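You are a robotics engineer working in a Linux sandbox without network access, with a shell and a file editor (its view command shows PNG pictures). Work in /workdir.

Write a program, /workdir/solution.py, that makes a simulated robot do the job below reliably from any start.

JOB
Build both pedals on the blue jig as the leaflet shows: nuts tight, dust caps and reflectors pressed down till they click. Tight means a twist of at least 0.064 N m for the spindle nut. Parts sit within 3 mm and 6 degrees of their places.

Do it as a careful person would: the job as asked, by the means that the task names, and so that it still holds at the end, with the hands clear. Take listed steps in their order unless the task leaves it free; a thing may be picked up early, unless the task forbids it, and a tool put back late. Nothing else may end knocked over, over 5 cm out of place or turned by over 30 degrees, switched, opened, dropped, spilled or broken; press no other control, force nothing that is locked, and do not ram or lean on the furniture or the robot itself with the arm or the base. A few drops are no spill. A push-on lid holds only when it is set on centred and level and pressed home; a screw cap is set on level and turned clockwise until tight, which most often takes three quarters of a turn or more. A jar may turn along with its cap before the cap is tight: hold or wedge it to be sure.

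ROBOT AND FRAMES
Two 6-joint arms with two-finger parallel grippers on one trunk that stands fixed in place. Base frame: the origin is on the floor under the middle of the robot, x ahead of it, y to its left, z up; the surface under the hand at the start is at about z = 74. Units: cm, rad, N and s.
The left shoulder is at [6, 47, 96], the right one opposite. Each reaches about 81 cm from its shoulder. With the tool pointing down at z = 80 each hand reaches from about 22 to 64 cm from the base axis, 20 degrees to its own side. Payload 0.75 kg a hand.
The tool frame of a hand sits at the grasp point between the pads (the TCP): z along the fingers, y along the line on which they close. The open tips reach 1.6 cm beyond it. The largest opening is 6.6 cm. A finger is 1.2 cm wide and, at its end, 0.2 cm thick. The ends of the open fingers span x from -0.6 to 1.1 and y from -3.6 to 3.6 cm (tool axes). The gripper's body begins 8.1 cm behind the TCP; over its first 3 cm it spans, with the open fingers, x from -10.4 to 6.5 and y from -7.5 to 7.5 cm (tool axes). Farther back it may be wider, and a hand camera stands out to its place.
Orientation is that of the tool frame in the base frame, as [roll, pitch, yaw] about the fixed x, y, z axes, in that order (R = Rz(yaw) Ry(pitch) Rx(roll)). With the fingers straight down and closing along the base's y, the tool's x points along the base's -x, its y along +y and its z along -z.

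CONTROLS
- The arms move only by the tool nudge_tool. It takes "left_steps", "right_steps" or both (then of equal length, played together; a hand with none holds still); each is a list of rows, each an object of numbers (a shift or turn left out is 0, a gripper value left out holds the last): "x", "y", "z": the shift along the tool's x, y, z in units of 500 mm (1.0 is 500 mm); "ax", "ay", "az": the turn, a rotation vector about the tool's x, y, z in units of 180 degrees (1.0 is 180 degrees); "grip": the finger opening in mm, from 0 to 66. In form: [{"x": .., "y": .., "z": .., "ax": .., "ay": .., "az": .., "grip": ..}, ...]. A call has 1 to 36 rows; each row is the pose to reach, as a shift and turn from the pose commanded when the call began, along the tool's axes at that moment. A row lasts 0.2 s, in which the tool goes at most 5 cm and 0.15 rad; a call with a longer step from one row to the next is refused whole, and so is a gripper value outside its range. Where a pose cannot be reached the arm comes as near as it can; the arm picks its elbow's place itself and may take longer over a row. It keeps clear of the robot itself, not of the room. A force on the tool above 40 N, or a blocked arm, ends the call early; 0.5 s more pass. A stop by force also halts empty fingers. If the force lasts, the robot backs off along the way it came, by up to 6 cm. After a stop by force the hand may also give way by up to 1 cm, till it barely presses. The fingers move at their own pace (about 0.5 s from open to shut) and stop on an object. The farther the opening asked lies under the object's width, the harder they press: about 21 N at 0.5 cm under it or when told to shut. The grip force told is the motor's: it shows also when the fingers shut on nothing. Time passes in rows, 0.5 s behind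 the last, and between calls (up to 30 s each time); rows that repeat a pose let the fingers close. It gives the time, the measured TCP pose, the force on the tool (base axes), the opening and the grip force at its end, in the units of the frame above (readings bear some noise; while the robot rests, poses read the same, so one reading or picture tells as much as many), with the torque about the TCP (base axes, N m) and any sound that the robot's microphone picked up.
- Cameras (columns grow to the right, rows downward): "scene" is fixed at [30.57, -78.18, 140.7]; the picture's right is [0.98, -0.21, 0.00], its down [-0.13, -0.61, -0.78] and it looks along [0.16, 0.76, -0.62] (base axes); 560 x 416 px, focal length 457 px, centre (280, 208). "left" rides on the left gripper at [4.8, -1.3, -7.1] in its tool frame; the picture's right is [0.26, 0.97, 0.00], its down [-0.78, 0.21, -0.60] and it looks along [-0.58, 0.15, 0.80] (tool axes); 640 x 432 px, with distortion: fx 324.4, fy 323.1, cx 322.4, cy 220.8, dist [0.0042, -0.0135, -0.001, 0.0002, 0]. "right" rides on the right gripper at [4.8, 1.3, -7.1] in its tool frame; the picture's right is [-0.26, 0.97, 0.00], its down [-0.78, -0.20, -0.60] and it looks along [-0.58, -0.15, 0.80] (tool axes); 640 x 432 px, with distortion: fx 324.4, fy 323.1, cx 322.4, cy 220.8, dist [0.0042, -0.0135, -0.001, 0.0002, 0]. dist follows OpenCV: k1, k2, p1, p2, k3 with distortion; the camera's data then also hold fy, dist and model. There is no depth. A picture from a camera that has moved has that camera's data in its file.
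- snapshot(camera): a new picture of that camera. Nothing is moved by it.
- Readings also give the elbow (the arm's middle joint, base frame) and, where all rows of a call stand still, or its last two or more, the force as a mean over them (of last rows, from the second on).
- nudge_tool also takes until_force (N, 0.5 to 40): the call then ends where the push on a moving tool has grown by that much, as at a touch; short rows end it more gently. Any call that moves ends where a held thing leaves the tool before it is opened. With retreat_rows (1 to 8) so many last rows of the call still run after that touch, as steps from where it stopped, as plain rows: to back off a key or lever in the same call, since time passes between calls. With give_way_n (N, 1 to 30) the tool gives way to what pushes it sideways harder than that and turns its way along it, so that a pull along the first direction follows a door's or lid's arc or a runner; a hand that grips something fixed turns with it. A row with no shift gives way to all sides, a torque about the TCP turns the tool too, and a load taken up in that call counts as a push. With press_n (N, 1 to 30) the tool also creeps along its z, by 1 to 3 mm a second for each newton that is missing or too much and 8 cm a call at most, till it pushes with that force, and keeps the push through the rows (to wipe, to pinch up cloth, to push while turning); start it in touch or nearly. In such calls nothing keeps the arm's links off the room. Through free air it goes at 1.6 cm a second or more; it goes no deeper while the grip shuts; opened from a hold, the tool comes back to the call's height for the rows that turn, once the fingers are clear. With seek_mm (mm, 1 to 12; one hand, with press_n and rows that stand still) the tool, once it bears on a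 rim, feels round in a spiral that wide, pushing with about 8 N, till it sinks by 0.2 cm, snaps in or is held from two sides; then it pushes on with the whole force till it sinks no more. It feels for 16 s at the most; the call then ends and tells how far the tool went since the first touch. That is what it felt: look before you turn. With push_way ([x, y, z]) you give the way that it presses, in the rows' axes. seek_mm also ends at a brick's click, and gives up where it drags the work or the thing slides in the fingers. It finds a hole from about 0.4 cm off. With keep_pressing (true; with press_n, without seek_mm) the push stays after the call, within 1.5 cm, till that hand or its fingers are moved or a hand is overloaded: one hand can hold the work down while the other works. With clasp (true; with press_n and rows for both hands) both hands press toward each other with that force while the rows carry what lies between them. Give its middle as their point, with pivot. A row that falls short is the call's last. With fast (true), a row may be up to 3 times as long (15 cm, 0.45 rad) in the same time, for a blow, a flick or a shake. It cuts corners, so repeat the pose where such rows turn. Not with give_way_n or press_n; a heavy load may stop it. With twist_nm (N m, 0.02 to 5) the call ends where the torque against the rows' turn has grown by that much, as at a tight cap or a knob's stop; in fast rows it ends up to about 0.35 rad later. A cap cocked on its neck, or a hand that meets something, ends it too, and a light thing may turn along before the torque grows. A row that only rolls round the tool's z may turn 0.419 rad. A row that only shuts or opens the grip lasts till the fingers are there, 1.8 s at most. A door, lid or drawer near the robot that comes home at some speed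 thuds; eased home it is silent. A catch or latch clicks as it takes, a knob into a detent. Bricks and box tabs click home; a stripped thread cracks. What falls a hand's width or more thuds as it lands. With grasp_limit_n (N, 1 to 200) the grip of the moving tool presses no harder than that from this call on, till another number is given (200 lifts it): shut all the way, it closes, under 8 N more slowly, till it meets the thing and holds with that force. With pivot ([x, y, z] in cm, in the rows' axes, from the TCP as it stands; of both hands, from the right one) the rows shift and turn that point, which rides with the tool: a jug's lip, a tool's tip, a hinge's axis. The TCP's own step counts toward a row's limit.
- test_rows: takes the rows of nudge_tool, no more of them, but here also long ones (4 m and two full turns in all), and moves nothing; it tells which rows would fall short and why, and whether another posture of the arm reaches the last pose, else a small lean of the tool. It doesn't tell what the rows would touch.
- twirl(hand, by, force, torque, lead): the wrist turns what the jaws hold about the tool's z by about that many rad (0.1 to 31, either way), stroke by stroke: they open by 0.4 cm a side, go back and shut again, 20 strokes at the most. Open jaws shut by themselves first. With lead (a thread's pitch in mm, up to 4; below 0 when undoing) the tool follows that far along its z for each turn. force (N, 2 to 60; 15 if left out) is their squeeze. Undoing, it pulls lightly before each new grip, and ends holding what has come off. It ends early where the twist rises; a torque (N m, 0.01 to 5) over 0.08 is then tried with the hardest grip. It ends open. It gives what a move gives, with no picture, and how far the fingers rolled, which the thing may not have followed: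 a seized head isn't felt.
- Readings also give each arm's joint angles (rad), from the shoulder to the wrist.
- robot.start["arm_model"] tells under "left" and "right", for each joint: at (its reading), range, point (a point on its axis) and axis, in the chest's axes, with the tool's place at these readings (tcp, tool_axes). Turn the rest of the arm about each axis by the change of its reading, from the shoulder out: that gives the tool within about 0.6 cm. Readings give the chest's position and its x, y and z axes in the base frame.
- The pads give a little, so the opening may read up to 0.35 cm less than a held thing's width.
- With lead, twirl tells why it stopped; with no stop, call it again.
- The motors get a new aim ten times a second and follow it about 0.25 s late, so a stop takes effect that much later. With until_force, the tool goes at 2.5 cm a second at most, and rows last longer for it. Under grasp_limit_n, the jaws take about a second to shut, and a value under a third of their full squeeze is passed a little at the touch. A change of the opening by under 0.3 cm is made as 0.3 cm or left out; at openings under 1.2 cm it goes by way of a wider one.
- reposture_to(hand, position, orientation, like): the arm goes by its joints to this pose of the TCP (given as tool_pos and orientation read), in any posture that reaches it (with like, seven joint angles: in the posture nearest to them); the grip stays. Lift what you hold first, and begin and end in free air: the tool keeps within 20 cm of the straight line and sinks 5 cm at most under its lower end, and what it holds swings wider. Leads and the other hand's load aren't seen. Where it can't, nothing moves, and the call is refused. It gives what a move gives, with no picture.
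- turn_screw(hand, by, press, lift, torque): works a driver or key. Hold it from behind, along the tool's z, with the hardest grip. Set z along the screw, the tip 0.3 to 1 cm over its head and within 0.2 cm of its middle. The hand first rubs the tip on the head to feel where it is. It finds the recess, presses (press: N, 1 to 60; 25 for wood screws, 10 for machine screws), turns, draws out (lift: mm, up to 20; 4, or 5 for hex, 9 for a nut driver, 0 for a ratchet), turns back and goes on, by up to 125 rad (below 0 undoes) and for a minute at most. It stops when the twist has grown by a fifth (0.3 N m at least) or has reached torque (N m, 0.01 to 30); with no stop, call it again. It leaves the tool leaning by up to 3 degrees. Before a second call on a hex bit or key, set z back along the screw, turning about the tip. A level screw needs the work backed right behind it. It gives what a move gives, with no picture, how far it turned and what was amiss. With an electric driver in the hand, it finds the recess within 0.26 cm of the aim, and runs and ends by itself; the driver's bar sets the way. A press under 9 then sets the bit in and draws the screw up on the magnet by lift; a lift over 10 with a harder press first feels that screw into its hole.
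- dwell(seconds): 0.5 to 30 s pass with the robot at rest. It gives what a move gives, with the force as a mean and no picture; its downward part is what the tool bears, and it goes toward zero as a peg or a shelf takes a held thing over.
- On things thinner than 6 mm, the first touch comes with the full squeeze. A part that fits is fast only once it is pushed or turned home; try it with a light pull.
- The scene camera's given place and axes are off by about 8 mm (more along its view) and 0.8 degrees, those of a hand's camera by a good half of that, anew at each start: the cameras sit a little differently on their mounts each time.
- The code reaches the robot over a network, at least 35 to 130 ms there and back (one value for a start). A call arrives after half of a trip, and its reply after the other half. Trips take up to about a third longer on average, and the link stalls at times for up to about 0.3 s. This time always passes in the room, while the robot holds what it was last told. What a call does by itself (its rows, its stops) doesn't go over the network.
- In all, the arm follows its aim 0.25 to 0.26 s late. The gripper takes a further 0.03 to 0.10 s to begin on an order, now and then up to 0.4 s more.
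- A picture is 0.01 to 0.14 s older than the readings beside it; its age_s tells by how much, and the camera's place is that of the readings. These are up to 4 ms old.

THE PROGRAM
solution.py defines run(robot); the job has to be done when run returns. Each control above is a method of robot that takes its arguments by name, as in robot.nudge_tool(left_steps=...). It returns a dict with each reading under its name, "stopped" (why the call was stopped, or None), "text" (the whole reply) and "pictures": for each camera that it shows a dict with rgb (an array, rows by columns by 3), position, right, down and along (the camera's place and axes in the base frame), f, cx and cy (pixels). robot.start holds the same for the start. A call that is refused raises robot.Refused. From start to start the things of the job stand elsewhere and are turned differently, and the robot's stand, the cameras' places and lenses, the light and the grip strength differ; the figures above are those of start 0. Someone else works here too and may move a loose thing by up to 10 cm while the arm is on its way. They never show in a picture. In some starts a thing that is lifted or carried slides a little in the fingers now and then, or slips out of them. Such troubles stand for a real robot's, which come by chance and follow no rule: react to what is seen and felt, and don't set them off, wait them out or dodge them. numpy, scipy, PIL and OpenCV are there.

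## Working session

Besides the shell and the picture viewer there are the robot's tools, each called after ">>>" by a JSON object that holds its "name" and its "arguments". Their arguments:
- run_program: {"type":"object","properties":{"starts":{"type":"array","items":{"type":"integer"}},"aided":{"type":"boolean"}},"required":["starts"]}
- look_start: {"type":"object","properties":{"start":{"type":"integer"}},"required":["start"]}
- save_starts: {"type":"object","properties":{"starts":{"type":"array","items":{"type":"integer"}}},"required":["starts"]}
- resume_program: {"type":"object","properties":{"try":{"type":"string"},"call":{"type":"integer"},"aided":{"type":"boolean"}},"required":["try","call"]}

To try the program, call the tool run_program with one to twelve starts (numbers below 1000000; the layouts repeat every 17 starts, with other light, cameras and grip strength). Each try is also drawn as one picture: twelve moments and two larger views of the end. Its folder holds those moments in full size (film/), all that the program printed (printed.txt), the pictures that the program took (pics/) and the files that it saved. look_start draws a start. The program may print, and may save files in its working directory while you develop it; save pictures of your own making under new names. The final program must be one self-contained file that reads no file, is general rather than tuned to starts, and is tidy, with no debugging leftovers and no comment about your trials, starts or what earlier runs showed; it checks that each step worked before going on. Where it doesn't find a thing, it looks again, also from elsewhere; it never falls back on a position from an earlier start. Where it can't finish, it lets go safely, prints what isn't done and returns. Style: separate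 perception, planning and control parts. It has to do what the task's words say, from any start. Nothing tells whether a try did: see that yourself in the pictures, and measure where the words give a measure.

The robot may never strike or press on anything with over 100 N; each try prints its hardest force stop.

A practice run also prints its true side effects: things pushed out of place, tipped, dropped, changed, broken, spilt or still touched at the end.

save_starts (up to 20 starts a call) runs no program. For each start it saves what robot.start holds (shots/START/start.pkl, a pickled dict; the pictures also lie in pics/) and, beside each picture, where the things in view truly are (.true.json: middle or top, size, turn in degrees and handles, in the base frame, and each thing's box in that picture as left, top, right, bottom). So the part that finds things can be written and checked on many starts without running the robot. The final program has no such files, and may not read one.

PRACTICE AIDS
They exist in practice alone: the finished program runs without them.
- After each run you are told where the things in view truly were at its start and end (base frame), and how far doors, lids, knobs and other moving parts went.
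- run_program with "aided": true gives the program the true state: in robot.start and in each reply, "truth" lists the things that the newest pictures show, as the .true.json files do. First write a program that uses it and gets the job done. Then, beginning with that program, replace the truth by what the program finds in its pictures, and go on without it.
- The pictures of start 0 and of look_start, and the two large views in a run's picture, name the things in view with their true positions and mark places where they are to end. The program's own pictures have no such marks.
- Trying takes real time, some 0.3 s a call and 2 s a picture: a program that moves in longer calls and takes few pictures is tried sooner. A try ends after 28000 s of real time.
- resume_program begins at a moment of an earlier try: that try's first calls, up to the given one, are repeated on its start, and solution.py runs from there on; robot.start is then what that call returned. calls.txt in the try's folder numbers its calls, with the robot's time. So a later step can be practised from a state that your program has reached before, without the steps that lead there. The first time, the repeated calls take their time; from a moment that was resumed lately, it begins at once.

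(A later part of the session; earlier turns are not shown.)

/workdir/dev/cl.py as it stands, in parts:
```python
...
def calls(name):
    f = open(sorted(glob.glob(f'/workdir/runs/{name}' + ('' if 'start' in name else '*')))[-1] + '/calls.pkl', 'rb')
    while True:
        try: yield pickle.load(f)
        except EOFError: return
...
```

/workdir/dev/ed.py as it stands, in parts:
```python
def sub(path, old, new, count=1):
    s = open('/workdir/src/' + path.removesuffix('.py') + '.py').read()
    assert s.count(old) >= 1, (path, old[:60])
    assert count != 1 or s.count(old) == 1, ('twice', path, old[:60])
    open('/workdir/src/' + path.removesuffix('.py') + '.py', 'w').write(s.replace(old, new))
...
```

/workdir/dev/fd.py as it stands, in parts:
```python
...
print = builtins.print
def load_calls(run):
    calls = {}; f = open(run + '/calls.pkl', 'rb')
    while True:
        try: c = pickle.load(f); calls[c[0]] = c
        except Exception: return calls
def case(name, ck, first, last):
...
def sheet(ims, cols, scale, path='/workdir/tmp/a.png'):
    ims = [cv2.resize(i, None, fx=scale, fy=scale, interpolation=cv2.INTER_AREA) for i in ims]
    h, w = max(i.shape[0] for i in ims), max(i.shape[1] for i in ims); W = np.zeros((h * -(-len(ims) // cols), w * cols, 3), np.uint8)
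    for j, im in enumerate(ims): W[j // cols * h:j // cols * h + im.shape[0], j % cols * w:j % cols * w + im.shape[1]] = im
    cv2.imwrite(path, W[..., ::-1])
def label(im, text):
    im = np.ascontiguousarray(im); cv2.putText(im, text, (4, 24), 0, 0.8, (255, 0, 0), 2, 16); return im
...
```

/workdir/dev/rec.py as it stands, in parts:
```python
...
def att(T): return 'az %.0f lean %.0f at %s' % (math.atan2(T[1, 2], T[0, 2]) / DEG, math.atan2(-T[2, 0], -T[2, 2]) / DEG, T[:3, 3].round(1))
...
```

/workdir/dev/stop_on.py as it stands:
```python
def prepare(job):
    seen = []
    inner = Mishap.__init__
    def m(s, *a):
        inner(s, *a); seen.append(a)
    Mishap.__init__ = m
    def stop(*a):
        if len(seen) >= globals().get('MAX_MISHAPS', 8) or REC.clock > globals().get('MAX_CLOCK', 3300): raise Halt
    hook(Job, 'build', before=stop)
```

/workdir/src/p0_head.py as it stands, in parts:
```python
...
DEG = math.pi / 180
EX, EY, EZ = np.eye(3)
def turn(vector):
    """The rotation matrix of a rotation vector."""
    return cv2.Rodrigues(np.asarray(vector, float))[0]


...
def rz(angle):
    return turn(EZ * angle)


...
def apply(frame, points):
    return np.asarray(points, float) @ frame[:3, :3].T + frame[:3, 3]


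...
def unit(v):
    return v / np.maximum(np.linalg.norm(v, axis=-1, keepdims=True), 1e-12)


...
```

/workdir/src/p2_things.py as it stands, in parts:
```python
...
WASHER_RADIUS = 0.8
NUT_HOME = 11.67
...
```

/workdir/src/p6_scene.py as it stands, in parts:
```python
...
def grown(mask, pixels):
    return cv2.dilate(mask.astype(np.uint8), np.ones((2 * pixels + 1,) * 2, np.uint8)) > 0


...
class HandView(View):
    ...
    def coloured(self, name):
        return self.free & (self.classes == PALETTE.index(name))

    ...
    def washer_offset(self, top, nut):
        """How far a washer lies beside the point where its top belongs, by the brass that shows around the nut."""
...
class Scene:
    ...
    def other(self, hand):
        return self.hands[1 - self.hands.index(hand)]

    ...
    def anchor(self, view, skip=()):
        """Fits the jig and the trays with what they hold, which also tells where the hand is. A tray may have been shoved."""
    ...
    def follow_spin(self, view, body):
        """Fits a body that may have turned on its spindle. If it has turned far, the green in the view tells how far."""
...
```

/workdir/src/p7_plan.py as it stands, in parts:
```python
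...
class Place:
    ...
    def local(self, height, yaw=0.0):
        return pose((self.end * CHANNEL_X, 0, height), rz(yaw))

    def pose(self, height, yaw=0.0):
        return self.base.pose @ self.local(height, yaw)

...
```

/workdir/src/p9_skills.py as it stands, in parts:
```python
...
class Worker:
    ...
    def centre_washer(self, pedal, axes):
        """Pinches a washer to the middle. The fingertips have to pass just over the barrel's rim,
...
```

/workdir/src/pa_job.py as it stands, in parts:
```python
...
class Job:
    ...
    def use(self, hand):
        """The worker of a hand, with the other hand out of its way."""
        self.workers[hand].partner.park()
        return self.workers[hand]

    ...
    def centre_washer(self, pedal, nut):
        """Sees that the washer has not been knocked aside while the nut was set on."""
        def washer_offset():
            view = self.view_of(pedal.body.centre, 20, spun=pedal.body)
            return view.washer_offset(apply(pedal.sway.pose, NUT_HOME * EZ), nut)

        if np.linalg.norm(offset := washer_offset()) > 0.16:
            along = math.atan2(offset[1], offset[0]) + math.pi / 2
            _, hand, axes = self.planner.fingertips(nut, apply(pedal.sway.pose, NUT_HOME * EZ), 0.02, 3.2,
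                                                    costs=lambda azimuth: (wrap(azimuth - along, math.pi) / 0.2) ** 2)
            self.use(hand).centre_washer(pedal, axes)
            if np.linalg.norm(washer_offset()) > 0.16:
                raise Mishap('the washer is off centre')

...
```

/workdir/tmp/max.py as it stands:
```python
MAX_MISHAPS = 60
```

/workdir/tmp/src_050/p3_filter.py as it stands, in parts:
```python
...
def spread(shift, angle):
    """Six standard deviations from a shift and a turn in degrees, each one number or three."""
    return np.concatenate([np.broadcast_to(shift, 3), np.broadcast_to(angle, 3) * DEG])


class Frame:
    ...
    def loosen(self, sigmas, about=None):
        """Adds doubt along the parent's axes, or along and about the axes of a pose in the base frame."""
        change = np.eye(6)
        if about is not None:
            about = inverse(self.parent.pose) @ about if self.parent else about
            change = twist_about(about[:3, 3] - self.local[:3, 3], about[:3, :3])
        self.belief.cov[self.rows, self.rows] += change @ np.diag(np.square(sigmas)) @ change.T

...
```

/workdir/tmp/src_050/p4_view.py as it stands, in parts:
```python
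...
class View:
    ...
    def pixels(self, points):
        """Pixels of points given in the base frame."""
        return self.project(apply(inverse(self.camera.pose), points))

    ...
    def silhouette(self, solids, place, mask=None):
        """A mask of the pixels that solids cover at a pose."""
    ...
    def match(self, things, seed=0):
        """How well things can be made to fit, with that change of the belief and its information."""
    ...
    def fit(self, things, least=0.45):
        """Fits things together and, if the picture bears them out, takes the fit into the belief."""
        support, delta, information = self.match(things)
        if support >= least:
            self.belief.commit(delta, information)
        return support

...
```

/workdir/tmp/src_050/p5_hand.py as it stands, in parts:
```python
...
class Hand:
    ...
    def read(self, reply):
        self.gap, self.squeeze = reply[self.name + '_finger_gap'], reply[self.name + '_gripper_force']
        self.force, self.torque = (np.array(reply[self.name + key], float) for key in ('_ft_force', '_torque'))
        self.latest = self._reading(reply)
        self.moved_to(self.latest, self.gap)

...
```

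```bash
cd /workdir; cat dev/rec.py
```

```text
# ---- development only ----
import pickle, time, sys, types, os, traceback
np.set_printoptions(suppress=True, precision=2, linewidth=200)
LOG = open('log.txt', 'a', buffering=1)
import builtins
def say(*a): builtins.print('#%d' % REC.count, *a, file=LOG)
def print(*a):
    say('PRINT', *a)
    if not a[0].startswith('Mishap'): builtins.print(str(a[0])[-300:] if 'Not done' not in a[0] else a[0][:90])
class Recorder:
    def __init__(s, robot, first=0): s.r, s.start, s.Refused, s.count, s.clock, s.calls = robot, robot.start, robot.Refused, first, 0, open('calls.pkl', 'wb')
    def __getattr__(s, name):
        if name.startswith('__'): raise AttributeError(name)
        def call(**kw):
            out = getattr(s.r, name)(**kw); s.count += 1; s.clock = out.get('clock', s.clock); s.last = out
            slim = dict(out, pictures={k: {a: b for a, b in p.items() if a != 'rgb'} for k, p in out.get('pictures', {}).items()}); slim.pop('text', None)
            pickle.dump((s.count, name, kw, slim), s.calls); s.calls.flush()
            if out.get('stopped'): say('STOP', out['stopped'])
            for k in out:
                if 'hear' in k or 'reach' in k: say(k, out[k])
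            return out
        return call
class _P(pickle.Pickler):
    def persistent_id(s, o):
        if isinstance(o, Recorder): return 'robot'
        if isinstance(o, type) and globals().get(o.__name__) is o and o.__name__ not in ('ConvexHull', 'Rotation'): return 'class ' + o.__name__
        for k, v in SHAPES.items():
            if o is v: return 'shape ' + k
def checkpoint(job):
    os.makedirs('ck', exist_ok=True)
    with open('ck/%d.pkl' % REC.count, 'wb') as f: _P(f).dump(job)
def restore(path, robot):
    class U(pickle.Unpickler):
        def persistent_load(s, k): return robot if k == 'robot' else globals()[k[6:]] if k.startswith('class') else SHAPES[k[6:]]
    job = U(open(path, 'rb')).load()
    for p in job.places: p.fit = FITS[p.kind]
    for h, w in job.workers.items(): w.partner = job.workers[job.scene.other(h)]
    return job
def draw(view):
    os.makedirs('v', exist_ok=True); zero = view.belief.zero()
    cv2.imwrite('v/%d.jpg' % view.number, view.rgb[..., ::-1], [cv2.IMWRITE_JPEG_QUALITY, 96])
    pts = [view._motion(o, zero)[0] for o in view.outlines([t for t in view.things if t.name != 'tray' or 1], zero, 4.0)]
    np.save('v/%d.npy' % view.number, np.vstack(pts).astype(np.float32) if pts else np.zeros((0, 2)))
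def safely(f, *a, **k):
    try: f(*a, **k)
    except (Halt, Mishap): raise
    except Exception as e: say('HOOK ERROR', repr(e)[:150])
def hook(cls, name, before=None, after=None):
    inner = cls.__dict__[name]; static = isinstance(inner, staticmethod); inner = getattr(cls, name)
    def f(*a, **k):
        if before: safely(before, *a, **k)
        r = inner(*a, **k)
        if after: safely(after, r, *a, **k)
        return r
    setattr(cls, name, staticmethod(f) if static else f)
def att(T): return 'az %.0f lean %.0f at %s' % (math.atan2(T[1, 2], T[0, 2]) / DEG, math.atan2(-T[2, 0], -T[2, 2]) / DEG, T[:3, 3].round(1))
def where(p): return '%s %s %s tilt %.0f yaw %.0f' % (p.name, getattr(p, 'state', 'FIXED'), apply(p.pose, p.shape.middle).round(1), angle_between(p.axis, EZ) / DEG, math.atan2(p.pose[1, 0], p.pose[0, 0]) / DEG)
def watched(r, w, part):
    cam = w.hand.camera.pose; across = part.holder.tool.pose[:3, 1]; ray = unit(part.position - cam[:3, 3])
    body = np.vstack(w.planner._points(part.holder, part.holder.tool.pose, .4, None)[0]) - cam[:3, 3]
    clear = np.linalg.norm(np.cross(body, ray), axis=1)[body @ ray < np.linalg.norm(part.position - cam[:3, 3])]
    say('WATCH', w.hand.name, 'parked' if w.parked else '', 'off %.0f' % (math.acos(abs(unit(ray * [1, 1, 0]) @ across)) / DEG), 'elev %.0f' % (math.asin(-ray[2]) / DEG), 'apart %.1f' % w.planner.apart(w.hand, w.hand.tool.pose), 'clear %.1f' % clear.min(initial=99), att(w.hand.tool.pose))
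def instrument():
    hook(Worker, 'watch', after=watched)
    def numbered(r, scene, hand): r.number = REC.count; r.notes = []
    hook(Scene, 'view', after=numbered)
    hook(View, 'fit', after=lambda r, v, things, *a: hasattr(v, 'notes') and v.count and v.notes.append('%s %.2f/%d' % (things[0].name[:5], r, v.count)))
    hook(View, 'track', after=lambda r, v, t, *a: say('  track %s %.2f/%d' % (t.name, r, v.count), (t.local[:3, 3], turn_vector(t.local[:3, :3]) / DEG) if t.parent and t.state == 'held' else where(t)) or (getattr(t, 'state', 0) != 'held' and draw(v)))
    hook(Worker, 'look', after=lambda v, w, *a, **k: (say('  look', w.hand.name, *v.notes), draw(v)))
    hook(Scene, 'spot', after=lambda r, s, p, views, *a: (say('spot', r, where(p), [(v.number, v.notes[-1]) for v in views[-3:] if v.notes]), [draw(v.recall(s.things)) for v in views]))
    hook(Scene, 'find_flats', before=lambda p, views: say('flats', [int(2 * np.argmin(v.recall().shading_errors(p, np.arange(-90, 90, 2) * DEG)) - 90) for v in views]))
    hook(HandView, 'washer_offset', after=lambda r, *a: say('washer', r[:2]))
    hook(Scene, 'confirms', after=lambda r, v, p: say('confirms', r, p.name, v.notes[-1:], 'presence %.2f' % v.presence(p)))
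    hook(Planner, 'pressing', after=lambda r, *a: say('  pressing %.1f' % r[0], r[1].name, att(pose(axes=r[2]))))
    hook(Hunt, 'leads', after=lambda r, h, *a: say('leads', [apply(T, h.shape.middle).round(1) for T in r]))
    hook(Job, 'leg', after=lambda l, s, place, detour=None: l.hand is None or say('plan %.1f' % l.cost, l.hand.name, 'final' if l.final else 'REST', 'pt', l.grasp.point, 'skew %.0f way %s' % (np.linalg.norm(l.grasp.skew) / DEG, l.grasp.ways[0]), att(place.part.pose @ l.grasp.tool), '->', att(l.target @ l.grasp.tool)))
    hook(Worker, '_feel', after=lambda r, w, place, *a: say(' feel', r[0][:2] * 10, 'h %.2f up %.2f' % r[1:], 'F', w.hand.force))
    hook(Worker, '_sink', after=lambda r, w, place, *a: say(' sunk to %.2f' % w._offset(place)[1], 'F', w.hand.force))
    hook(Worker, 'settle', after=lambda r, w, T, pt, *a, **k: say('  settled', (apply(w.hand.tool.pose, pt) - apply(T, pt)) * 10, 'F', w.hand.force))
    hook(Arm, 'grip', after=lambda r, a, o, *x, **k: say('  grip', o, 'gap', a.hand.gap, 'N', a.hand.squeeze, 'Fz', a.hand.force[2], 'tz', a.hand.torque[2]))
    hook(Arm, 'push', after=lambda r, a, T, pt, way, fs: say(' push', max(fs), r, (apply(a.hand.tool.pose, pt) - apply(T, pt)) * 10, 'F', a.hand.force, 'gap', a.hand.gap))
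    hook(Worker, '_twist', after=lambda r, w, idle: say('  twist %.3f' % r, 'gap', w.hand.gap, 'Fz', w.hand.force[2], 'z %.2f' % w.hand.latest[2, 3]))
    hook(Worker, '_stroke', after=lambda r, w, t, step, idle: say(' stroke', 'tight' if r else 'free' if w.hand.gap > 1.05 else 'lost', 'from %.0f' % (step / DEG), 'n', len(idle)))
    hook(Job, 'bring_forward', before=lambda j, place: say('== FORWARD', place))
    for n in ('inspect', 'pick', 'insert', 'set_down', 'press', 'sweep', 'screw', 'centre_washer'): hook(Worker, n, before=lambda w, *a, n=n: say(n.upper(), w.hand.name))
    hook(Worker, 'sweep', after=lambda r, w, body, by, *a: say('swept by %.0f' % (by / DEG), where(body)))
    hook(Job, 'find', before=lambda j, p, *a: say('FIND', where(p)))
    hook(Job, 'build', before=lambda j, place: (say('== BUILD', place, 't=%.0f cpu=%.0f' % (REC.clock, time.process_time())), checkpoint(j)))
    hook(Job, 'explore', after=lambda r, j: (say('jig', j.scene.jig.position, 'leaflet', j.scene.leaflet.position), checkpoint(j)))
    def mishap(s, *a): Exception.__init__(s, *a); say('MISHAP', *a)
    Mishap.__init__ = mishap
class Halt(Exception): pass
def jump(job, call):
    """the checkpoint is older than the moment resumed: take up the arms as they are"""
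    REC.count = call
    for w in job.workers.values():
        w.hand.read(REC.start); w.arm._take_up_command(); w.parked = False
def run(robot):
    global REC
    REC = Recorder(robot); instrument(); path = globals().get('RESUME')
    if path: REC.count = int(os.path.basename(path)[:-4])
    job = restore(path, REC) if path else Job(REC)
    if 'prepare' in globals(): prepare(job)
    try: job.work()
    except Halt: pass
    except Exception: say(traceback.format_exc()); print(traceback.format_exc()[-600:])
    say('END t=%.0f cpu=%.0f' % (REC.clock, time.process_time())); checkpoint(job); job.finish()
```

```bash
cd /workdir; cat > tmp/t3.py <<'EOF'
exec(open('/workdir/dev/fd.py').read())
def offset2(self, top, nut, mode):
    span = np.arange(-1.5, 1.51, 0.04)
    offsets = np.stack(np.meshgrid(span, span, [0.0], indexing='ij'), -1)[:, :, 0]
    votes = 2.0 * (self.coloured('wood') | self.coloured('orange')) - 1
    if mode == 1: votes = 1.0 * (self.coloured('wood') | self.coloured('orange')) - self.coloured('green') - self.coloured('jig')
    if mode == 2: votes = 1.0 - 2 * (self.coloured('green') | self.coloured('jig'))
    votes[grown(self.silhouette(nut.shape.solids, nut.pose), 1)] = 0
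    radii = np.linalg.norm(offsets, axis=2)
    votes = cv2.remap(votes, self.pixels(top + offsets).astype(np.float32), None, cv2.INTER_LINEAR)
    scores = cv2.filter2D(votes, -1, 1.0 * (radii < WASHER_RADIUS), borderType=cv2.BORDER_CONSTANT) - 20 * radii
    return offsets[np.unravel_index(np.argmax(scores), scores.shape)], votes
ims = []
for start in (159, 160, 157, 155, 162, 165, 164, 154):
    name = f'050_start{start}'; L = open(f'/workdir/runs/{name}/log.txt').read().split('\n')
    cks = sorted(int(os.path.basename(f)[:-4]) for f in glob.glob(f'/workdir/runs/{name}/ck/*.pkl'))
    ns = [int(l.split()[0][1:]) for l in L if re.match(r'#\d+ washer \[', l)]
    for n in sorted(set(ns[:2] + ns[-2:])):
        ck = min(k for k in cks if k > n)
        job, views = case(name, ck, n, n); v = views[0]; sc = job.scene
        nuts = [p for p in job.places if p.kind == 'nut' and p.done]; pl = nuts[-1]
        pl.part.local = pose((pl.fit.seat - .1) * EZ, pl.part.local[:3, :3]); sc.follow_spin(v, pl.pedal.body); sc.anchor(v); pl.part.loosen(spread([0, 0, .05], [0, 0, 15])); v.fit([pl.part])
        top = apply(pl.pedal.sway.pose, NUT_HOME * EZ)
        res = [offset2(v, top, pl.part, m)[0] for m in range(3)]
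        print(start, n, [l for l in L if l.startswith(f'#{n} washer')][0], *[r[:2] for r in res])
        p = v.pixels(top[None])[0]; x, y = (p - 30).astype(int); im = cv2.resize(((v.rgb[y:y + 60, x:x + 60] / 255.) ** .75 * 255).astype(np.uint8), None, fx=5, fy=5, interpolation=cv2.INTER_CUBIC)
        for r, col in zip(res, ((255, 0, 0), (0, 0, 255), (255, 255, 0))):
            for q in v.pixels(top + r + np.array([WASHER_RADIUS * rz(a)[:, 0] for a in np.arange(0, 6.28, .25)])):
                cv2.circle(im, tuple(((q - [x, y] + .5) * 5).astype(int).tolist()), 1, col, -1)
        ims.append(label(im, f'{start} {n}'))
sheet(ims, 6, 1)
EOF
OMP_NUM_THREADS=1 python tmp/t3.py
```

```text
159 640 #640 washer [0.26 0.34] [0.26 0.38] [0.26 0.42] [0.94 0.34]
159 694 #694 washer [0.18 0.3 ] [0.22 0.34] [0.22 0.38] [0.98 0.3 ]
159 938 #938 washer [0.18 0.26] [0.18 0.26] [0.18 0.3 ] [1.1  0.26]
159 1178 #1178 washer [ 0.02 -0.02] [ 0.02 -0.02] [ 0.06 -0.1 ] [-0.94  0.82]
160 668 #668 washer [-0.06  0.06] [-0.06  0.06] [-0.06  0.1 ] [1.1 0.5]
160 999 #999 washer [ 0.14 -0.34] [ 0.14 -0.3 ] [ 0.18 -0.38] [-1.1   0.74]
160 1110 #1110 washer [ 0.06 -0.22] [ 0.06 -0.26] [ 0.06 -0.26] [-1.02 -0.26]
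160 1160 #1160 washer [ 0.02 -0.02] [ 0.02 -0.02] [ 0.02 -0.06] [-1.06 -0.38]
157 619 #619 washer [-0.34  0.06] [-0.34  0.02] [-0.38  0.06] [1.34 0.58]
157 665 #665 washer [-0.22  0.06] [-0.22  0.06] [-0.22  0.06] [-1.14  0.58]
157 712 #712 washer [0.02 0.02] [0.02 0.06] [0.02 0.14] [-1.18  0.38]
157 948 #948 washer [ 0.06 -0.06] [ 0.06 -0.1 ] [ 0.06 -0.14] [-0.98  0.82]
155 707 #707 washer [-0.14  0.1 ] [-0.14  0.1 ] [-0.18  0.14] [1.14 0.22]
155 763 #763 washer [0.02 0.06] [-0.02  0.06] [0.02 0.1 ] [-1.14  0.06]
155 1044 #1044 washer [ 0.02 -0.02] [0.02 0.02] [ 0.06 -0.1 ] [-1.06  0.78]
162 812 #812 washer [0.02 0.26] [0.02 0.3 ] [0.06 0.34] [1.1  0.34]
162 856 #856 washer [ 0.06 -0.02] [ 0.1  -0.02] [0.18 0.02] [0.66 0.38]
162 1108 #1108 washer [ 0.06 -0.02] [0.06 0.02] [ 0.1 -0.1] [ 0.66 -0.54]
165 612 #612 washer [-0.3   0.02] [-0.26  0.02] [-0.34  0.06] [-1.06  0.26]
165 662 #662 washer [0.02 0.06] [0.02 0.06] [0.02 0.1 ] [-1.1   0.54]
165 951 #951 washer [ 0.06 -0.02] [ 0.06 -0.06] [ 0.1  -0.14] [-1.06 -0.22]
164 627 #627 washer [0.02 0.06] [0.02 0.06] [0.06 0.14] [1.22 0.06]
164 893 #893 washer [-0.02  0.1 ] [-0.02  0.1 ] [-0.02  0.14] [1.1  0.22]
154 656 #656 washer [-0.02  0.06] [-0.02  0.06] [-0.06  0.1 ] [ 1.14 -0.7 ]
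154 920 #920 washer [0.02 0.02] [0.06 0.02] [ 0.1  -0.02] [-0.94  0.82]
```

View /workdir/tmp/a.png

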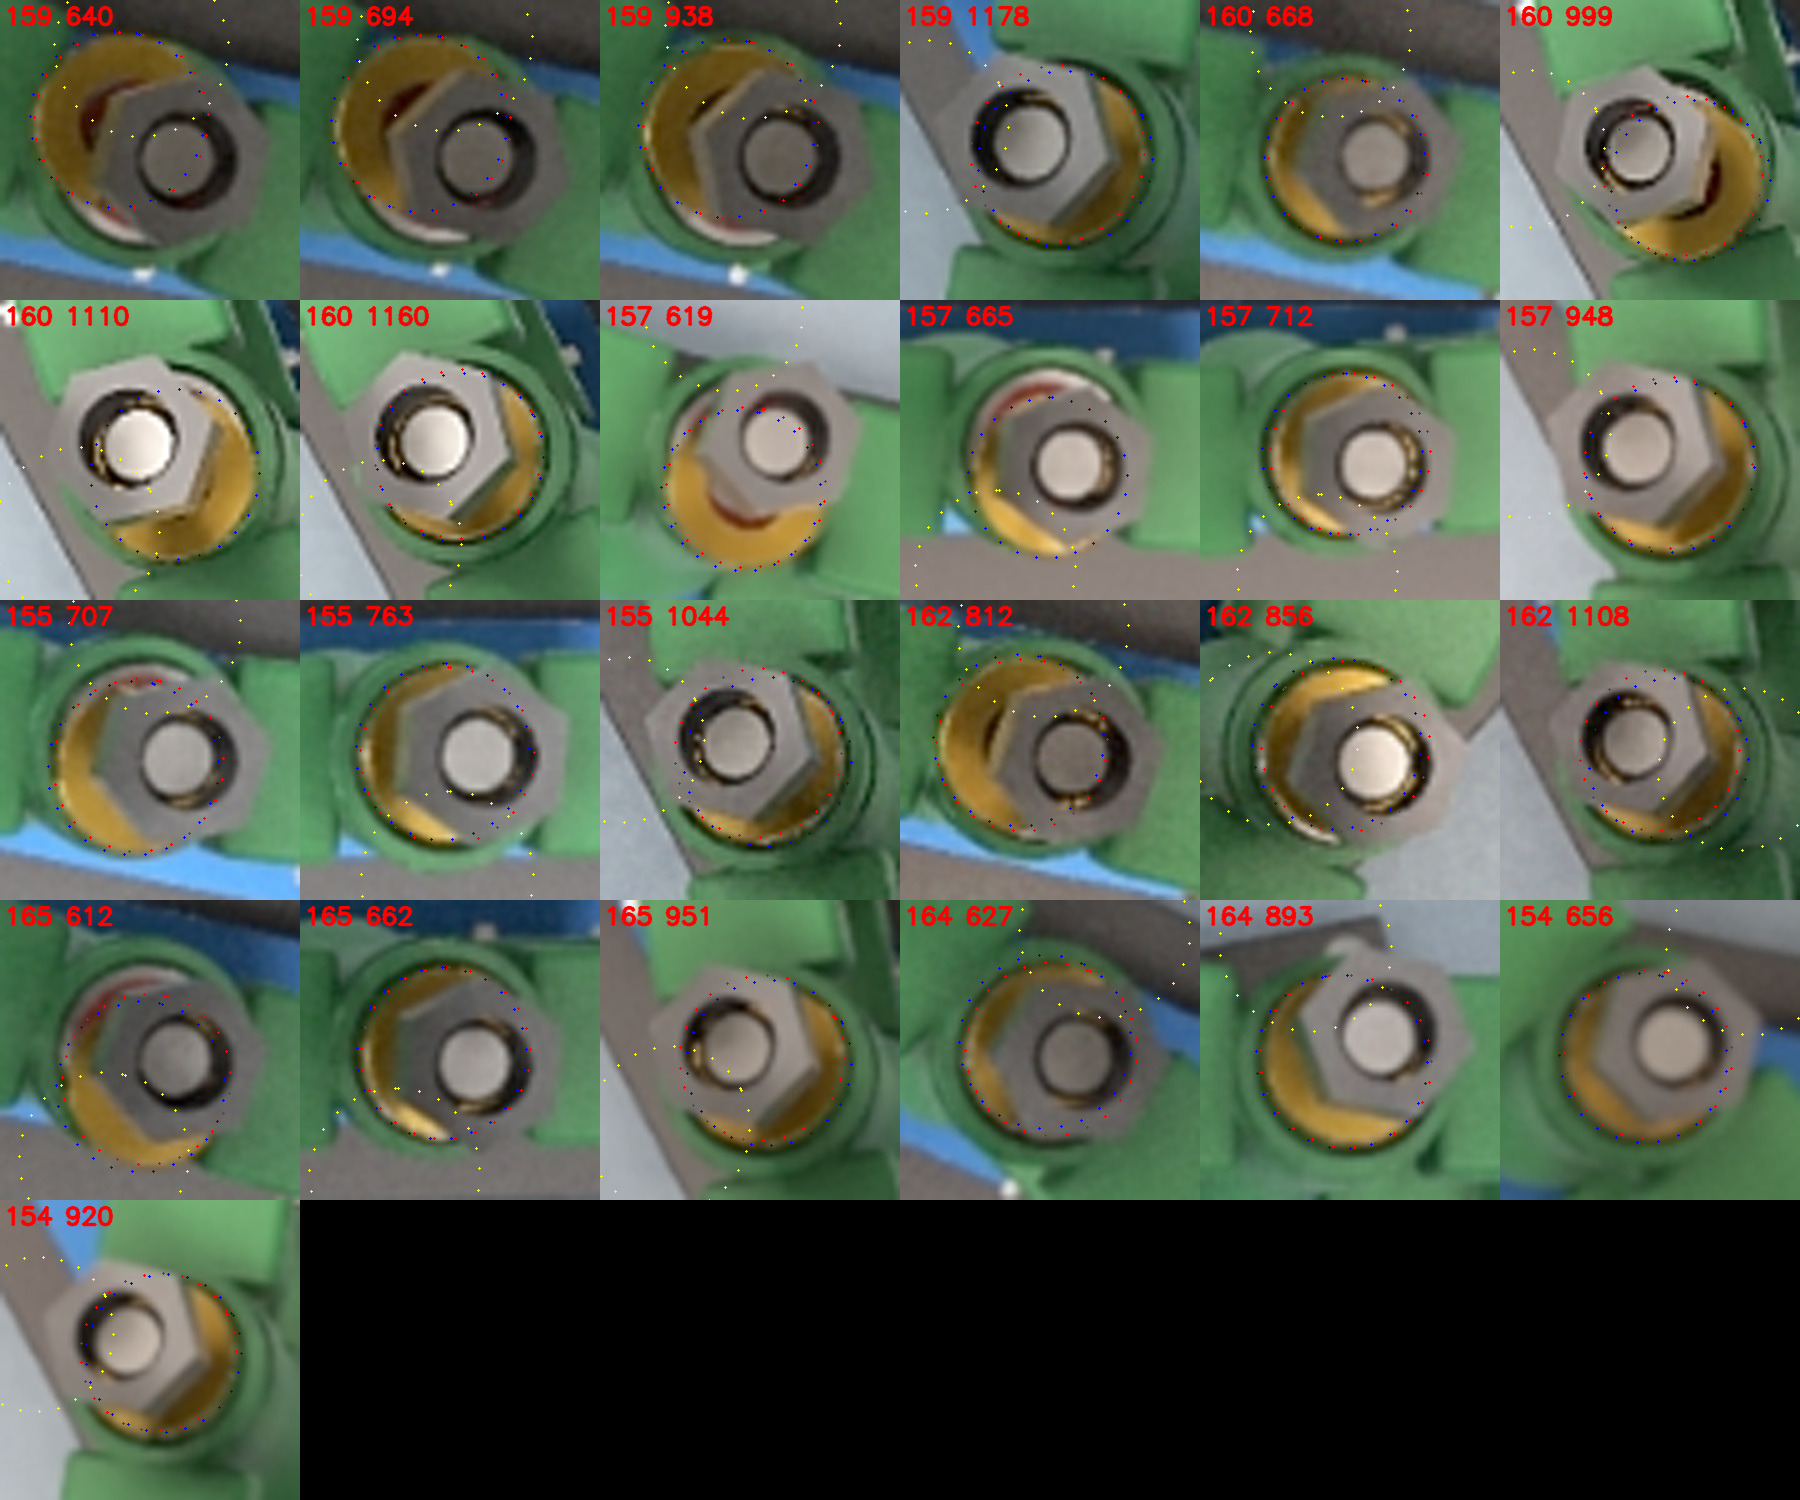

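```bash
cd /workdir; cat > tmp/t4.py <<'EOF'
exec(open('/workdir/dev/fd.py').read())
for start in (159, 160, 157, 155, 162, 165):
    run = f'/workdir/runs/050_start{start}'; calls = load_calls(run); L = open(run + '/log.txt').read().split('\n')
    for i, l in enumerate(L):
        if re.match(r'#\d+ washer \[', l):
            print(start, l, end=' ')
            if 'CENTRE' in L[i + 1]:
                side = L[i + 1].split()[-1]; gs = [x for x in L[i:i + 45] if 'grip 0 gap' in x][:8]
                n = int(gs[0].split()[0][1:]); R = Rotation.from_euler('xyz', calls[n][3][side + '_orientation']).as_matrix()
                off = np.array(l.split('[')[1].strip(']').split(), float)
                print('offset dir %.0f' % (math.atan2(off[1], off[0]) / DEG % 180), side, 'closing %.0f' % (math.atan2(R[1, 1], R[0, 1]) / DEG % 180), att(pose(axes=R))[:18], [g.split()[4] for g in gs], end='')
            print()
job, views = case('050_start159', 1092 if os.path.exists('/workdir/runs/050_start159/ck/1092.pkl') else 1091, 1091, 1091); v = views[0]
pl = [p for p in job.places if p.kind == 'nut'][0]
print(v.washer_offset(apply(pl.pedal.sway.pose, NUT_HOME * EZ), pl.part))
EOF
OMP_NUM_THREADS=1 python tmp/t4.py; grep -n "def fingertips" -A32 src/p7_plan.py; grep -n "def body_shape" -A22 src/p2_things.py; grep -n "NUT_HOME\|WASHER_RADIUS" src/p0_head.py src/p2_things.py
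```

```text
159 #640 washer [0.26 0.34] offset dir 53 left closing 55 az -33 lean 33 at  ['1.25', '1.24', '1.24', '2.03', '1.94', '1.94', '1.24', '1.24']
159 #694 washer [0.18 0.3 ] 
159 #696 washer [0.18 0.3 ] offset dir 59 left closing 60 az -30 lean 34 at  ['1.24', '1.58', '1.93', '1.9', '1.91', '1.24', '1.91', '1.24']
159 #739 washer [0.22 0.3 ] 
159 #741 washer [0.22 0.3 ] offset dir 54 left closing 55 az -34 lean 33 at  ['1.24', '1.94', '1.24', '1.91', '1.24', '1.96', '1.24', '1.93']
159 #787 washer [0.18 0.26] 
159 #789 washer [0.18 0.26] offset dir 55 left closing 55 az -34 lean 33 at  ['1.24', '1.96', '1.24', '1.93', '1.24', '1.91', '1.24', '1.91']
159 #840 washer [0.18 0.26] 
159 #842 washer [0.18 0.26] offset dir 55 left closing 55 az -34 lean 34 at  ['1.24', '1.94', '1.24', '1.91', '1.24', '1.93', '1.24', '1.93']
159 #892 washer [0.18 0.26] 
159 #894 washer [0.18 0.26] offset dir 55 left closing 55 az -33 lean 34 at  ['1.24', '1.93', '1.24', '1.91', '1.91', '1.24', '1.93', '1.24']
159 #938 washer [0.18 0.26] 
159 #1178 washer [ 0.02 -0.02] 
160 #668 washer [-0.06  0.06] 
160 #999 washer [ 0.14 -0.34] offset dir 112 right closing 110 az 29 lean 29 at [ ['0.0', '0.0', '2.02', '1.49', '1.99', '1.25', '1.99', '1.49']
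160 #1051 washer [ 0.14 -0.3 ] 
160 #1053 washer [ 0.14 -0.3 ] offset dir 115 right closing 110 az 29 lean 29 at [ ['1.25', '1.73', '0.0', '0.0', '1.99', '1.25', '1.2', '1.99']
160 #1108 washer [ 0.06 -0.22] 
160 #1110 washer [ 0.06 -0.22] offset dir 105 right closing 100 az 19 lean 29 at [ ['1.22', '1.92', '1.39', '1.92', '1.39', '1.92', '1.39', '1.92']
160 #1160 washer [ 0.02 -0.02] 
157 #619 washer [-0.34  0.06] offset dir 170 left closing 177 az -96 lean 40 at  ['1.68', '1.94', '1.94', '1.94', '1.42', '1.62', '1.54', '1.91']
157 #665 washer [-0.22  0.06] 
157 #667 washer [-0.22  0.02] offset dir 175 left closing 2 az -91 lean 39 at  ['1.65', '1.91', '1.91', '1.91', '1.42', '1.91', '1.42', '1.42']
157 #712 washer [0.02 0.02] 
157 #948 washer [ 0.06 -0.06] 
155 #707 washer [-0.14  0.1 ] offset dir 144 right closing 147 az 54 lean 51 at [ ['1.39', '1.93', '1.93', '1.25', '1.93', '1.41', '1.25', '1.93']
155 #763 washer [0.02 0.06] 
155 #1044 washer [ 0.02 -0.02] 
162 #812 washer [0.02 0.26] offset dir 86 left closing 85 az -7 lean 31 at [ ['1.77', '1.45', '1.91', '1.25', '1.39', '1.94', '1.91', '1.39']
162 #856 washer [ 0.06 -0.02] 
162 #1108 washer [ 0.06 -0.02] 
165 #612 washer [-0.3   0.02] offset dir 176 left closing 3 az -89 lean 37 at  ['1.4', '1.4', '1.93', '1.6', '1.54', '1.93', '1.41', '1.91']
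165 #662 washer [0.02 0.06] 
165 #951 washer [ 0.06 -0.02] 
[0.02 0.06 0.  ]
342:    def fingertips(self, part, point, depth, gap, turns=(0,), costs=lambda azimuth: 0):
343-        """The cost, hand and tool's axes for working on a part at a point with the pads, while the tool makes some turns."""
344-        attitudes = [(azimuth * DEG, lean * DEG) for azimuth in range(-110, 111, 5) for lean in (-44, -36, -28, 22, 30, 37, 44, 51)]
345-        runs = [[pad_pose(point, tool_axes(azimuth + by, lean), depth) for azimuth, lean in attitudes] for by in turns]
346-        totals = [((lean - 30 * DEG * np.sign(lean)) / 0.3) ** 2 + 4 * (lean < 0) + costs(azimuth) + misgiving(tool, part.failures)
347-                  for (azimuth, lean), tool in zip(attitudes, runs[0])]
348-        cost, hand, k = self.choose([*runs, backed(np.array(runs[0]), 4)], totals, gap, skip=[part])
349-        return cost, hand, tool_axes(*attitudes[k])
350-
351-    def pressing(self, place):
352-        """The cost, hand and tool's axes for pressing a part home. On a reflector the fingers lean along its width."""
353-        part = place.part
354-        width = math.atan2(part.pose[1, 1], part.pose[0, 1])
355-        return self.fingertips(part, part.top + 0.4 * EZ, 0.02, 0,
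356-                               costs=lambda azimuth: abs(place.end) * (wrap(azimuth - width, math.pi) / 0.4) ** 2)
357-
358-    def sweep(self, body, by):
359-        """A hand, an end of the body and the tool's axes for pushing the body round by an angle."""
360-        options = [(end, tool_axes(azimuth * DEG, lean * DEG)) for end in (1, -1) for azimuth in range(-105, 106, 15)
361-                   for lean in (-38, -25, 15, 30, 43)]
362-        angles = np.linspace(-RUN_UP * np.sign(by), by, 4)
363-        runs = np.array([[push_pose(body.pose, angle, np.sign(by), *option) for option in options] for angle in angles])
364-        riding = [thing for thing in self.scene.things if body in (thing, thing.parent)]
365-        _, hand, k = self.choose([raised(runs[0], 3), *runs], 0, 0, skip=riding)
366-        return hand, *options[k]
367-
368-    def _rests(self, part):
369-        """Poses in which a part may be set down on clear spots of the table. A body that has fallen over
370-        may be laid down, and a spindle keeps the side up that is up now."""
371-        ways = RESTS[part.name] + (LANDINGS['body'][:2] if part.name == 'body' and part.axis[2] < 0.5 else [])
372-        if part.name == 'spindle':
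373-            ways = [axes @ rz(math.atan2(part.pose[2, 1], -part.pose[2, 0])) for axes in ways]
374-        grid = np.array([(x, y, TABLE + 0.3) for x in np.arange(29.0, 52) for y in np.arange(-54.0, 55)])
54:def body_shape():
55-    """The pedal body, with its barrel along z and its channels at the ends of x.
56-    The barrel is a little short, so that the bearing in its bore shows."""
57-    solids = [cylinder(1.28, (0, 1.55), 'green'), cylinder((1.28, 0.91), (1.55, 2.6), 'green'),
58-              cylinder(0.91, (2.6, 6.4), 'green'), cylinder((0.91, 1.03), (6.4, 7.25), 'green'),
59-              cylinder(1.03, (7.25, 8.7), 'green'), cylinder(0.87, (8.3, 8.703), 'bore')]
60-    for end in (-1, 1):
61-        for x, y, z in (((1.03, 4), 0.99, (7.48, FRAME_TOP)), ((1.03, 4), 0.99, (0.69, 1.47)),
62-                        ((0.9, 3.5), 0.28, (4.11, 4.87)), ((3.45, 4), 0.99, (1.47, 7.48)),
63-                        ((4, 4.75), 0.75, (1.45, 2)), ((4, 4.75), (0.75, 0.99), (1.45, FRAME_TOP)),
64-                        ((4, 4.75), (-0.75, -0.99), (1.45, FRAME_TOP)), ((4.6, 4.75), (0.56, 0.75), (2, FRAME_TOP)),
65-                        ((4.6, 4.75), (-0.56, -0.75), (2, FRAME_TOP))):
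66-            solids.append(box(end * np.array(x), y, z, 'green'))
67-    return Shape(solids)
68-
69-
70-def finger_shape(side):
71-    """One finger in the tool's axes, with the gap shut; its wedge gives edges and its root only hides."""
72-    wedge = [(x, y, FINGER_TIP) for x in (-0.17, 0.82) for y in (0, 0.18)]
73-    wedge += [(-1.79, 0.44, -3), (-1.79, 2.18, -3), (1.32, 0.44, -3), (1.74, 2.18, -3)]
74-    root = [(-1.6, 0.42, -2.4), (1.6, 0.42, -2.4), (-1.6, 2.0, -2.4), (1.7, 2.1, -2.4), (2.6, 0.5, -3.2),
75-            (2.7, 2.9, -3.2), (0, 3.4, -4), (2.7, 0.8, -8), (2.7, 3.6, -8), (-3.4, 0.8, -8), (-3.4, 3.6, -8)]
76-    return Shape([(np.array(points) * [1, side, 1], 'finger') for points in (wedge, root)], outlined=1)
src/p2_things.py:13:WASHER_RADIUS = 0.8
src/p2_things.py:14:NUT_HOME = 11.67
src/p2_things.py:93:    'washer': ring_shape(0.2, 0.4, (WASHER_RADIUS, 'brass')),
```

```bash
cd /workdir/dev; python - <<'EOF'
from ed import *
sub('pa_job', '''        """Sees that the washer has not been knocked aside while the nut was set on."""''', '''        """Sees that the washer has not been knocked aside while the nut was set on.
        The finger on the side where it sticks out goes a little lower than the other."""''')
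sub('pa_job', '''            self.use(hand).centre_washer(pedal, axes)''', '''            self.use(hand).centre_washer(pedal, turn(2.5 * DEG * np.cross(EZ, unit(offset))) @ axes)''')
EOF
cd ..; grep -n "def turn\b" -A4 src/p0_head.py; grep -n "def pad_point" -A16 src/p7_plan.py; rm -rf tmp/src_051; cp -r src tmp/src_051; ./mk.sh tmp/max.py dev/stop_on.py; OMP_NUM_THREADS=1 python dev/dry.py 3 | tail -n 3
```

```text
28:def turn(vector):
29-    """The rotation matrix of a rotation vector."""
30-    return cv2.Rodrigues(np.asarray(vector, float))[0]
31-
32-
15:def pad_point(axes, depth):
16-    """The middle of the pads at a depth over their lowest corner, in the tool's frame."""
17-    heights = PAD @ axes[2]
18-    return PAD[np.abs(heights - heights.min() - depth) < 0.04].mean(0)
19-
20-
21-def pad_pose(point, axes, depth):
22-    return pose(point - axes @ pad_point(axes, depth), axes)
23-
24-
25-# The tool's pose on a part, the point held, the turn that the closing fingers give the part, and the ways
26-# in which the hand may come: from 0, along the fingers, to 1, straight down.
27-Grasp = collections.namedtuple('Grasp', 'tool point width opening skew cost ways')
28-
29-
30-def grasps(point, width, opening, depth, leans, azimuths=(0,), skews=(0,), about=EZ, cost=0.0):
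31-    """Grasps of a point from many ways, in degrees; with no depth, by the very ends of the fingers.
Both pedals are built.
```

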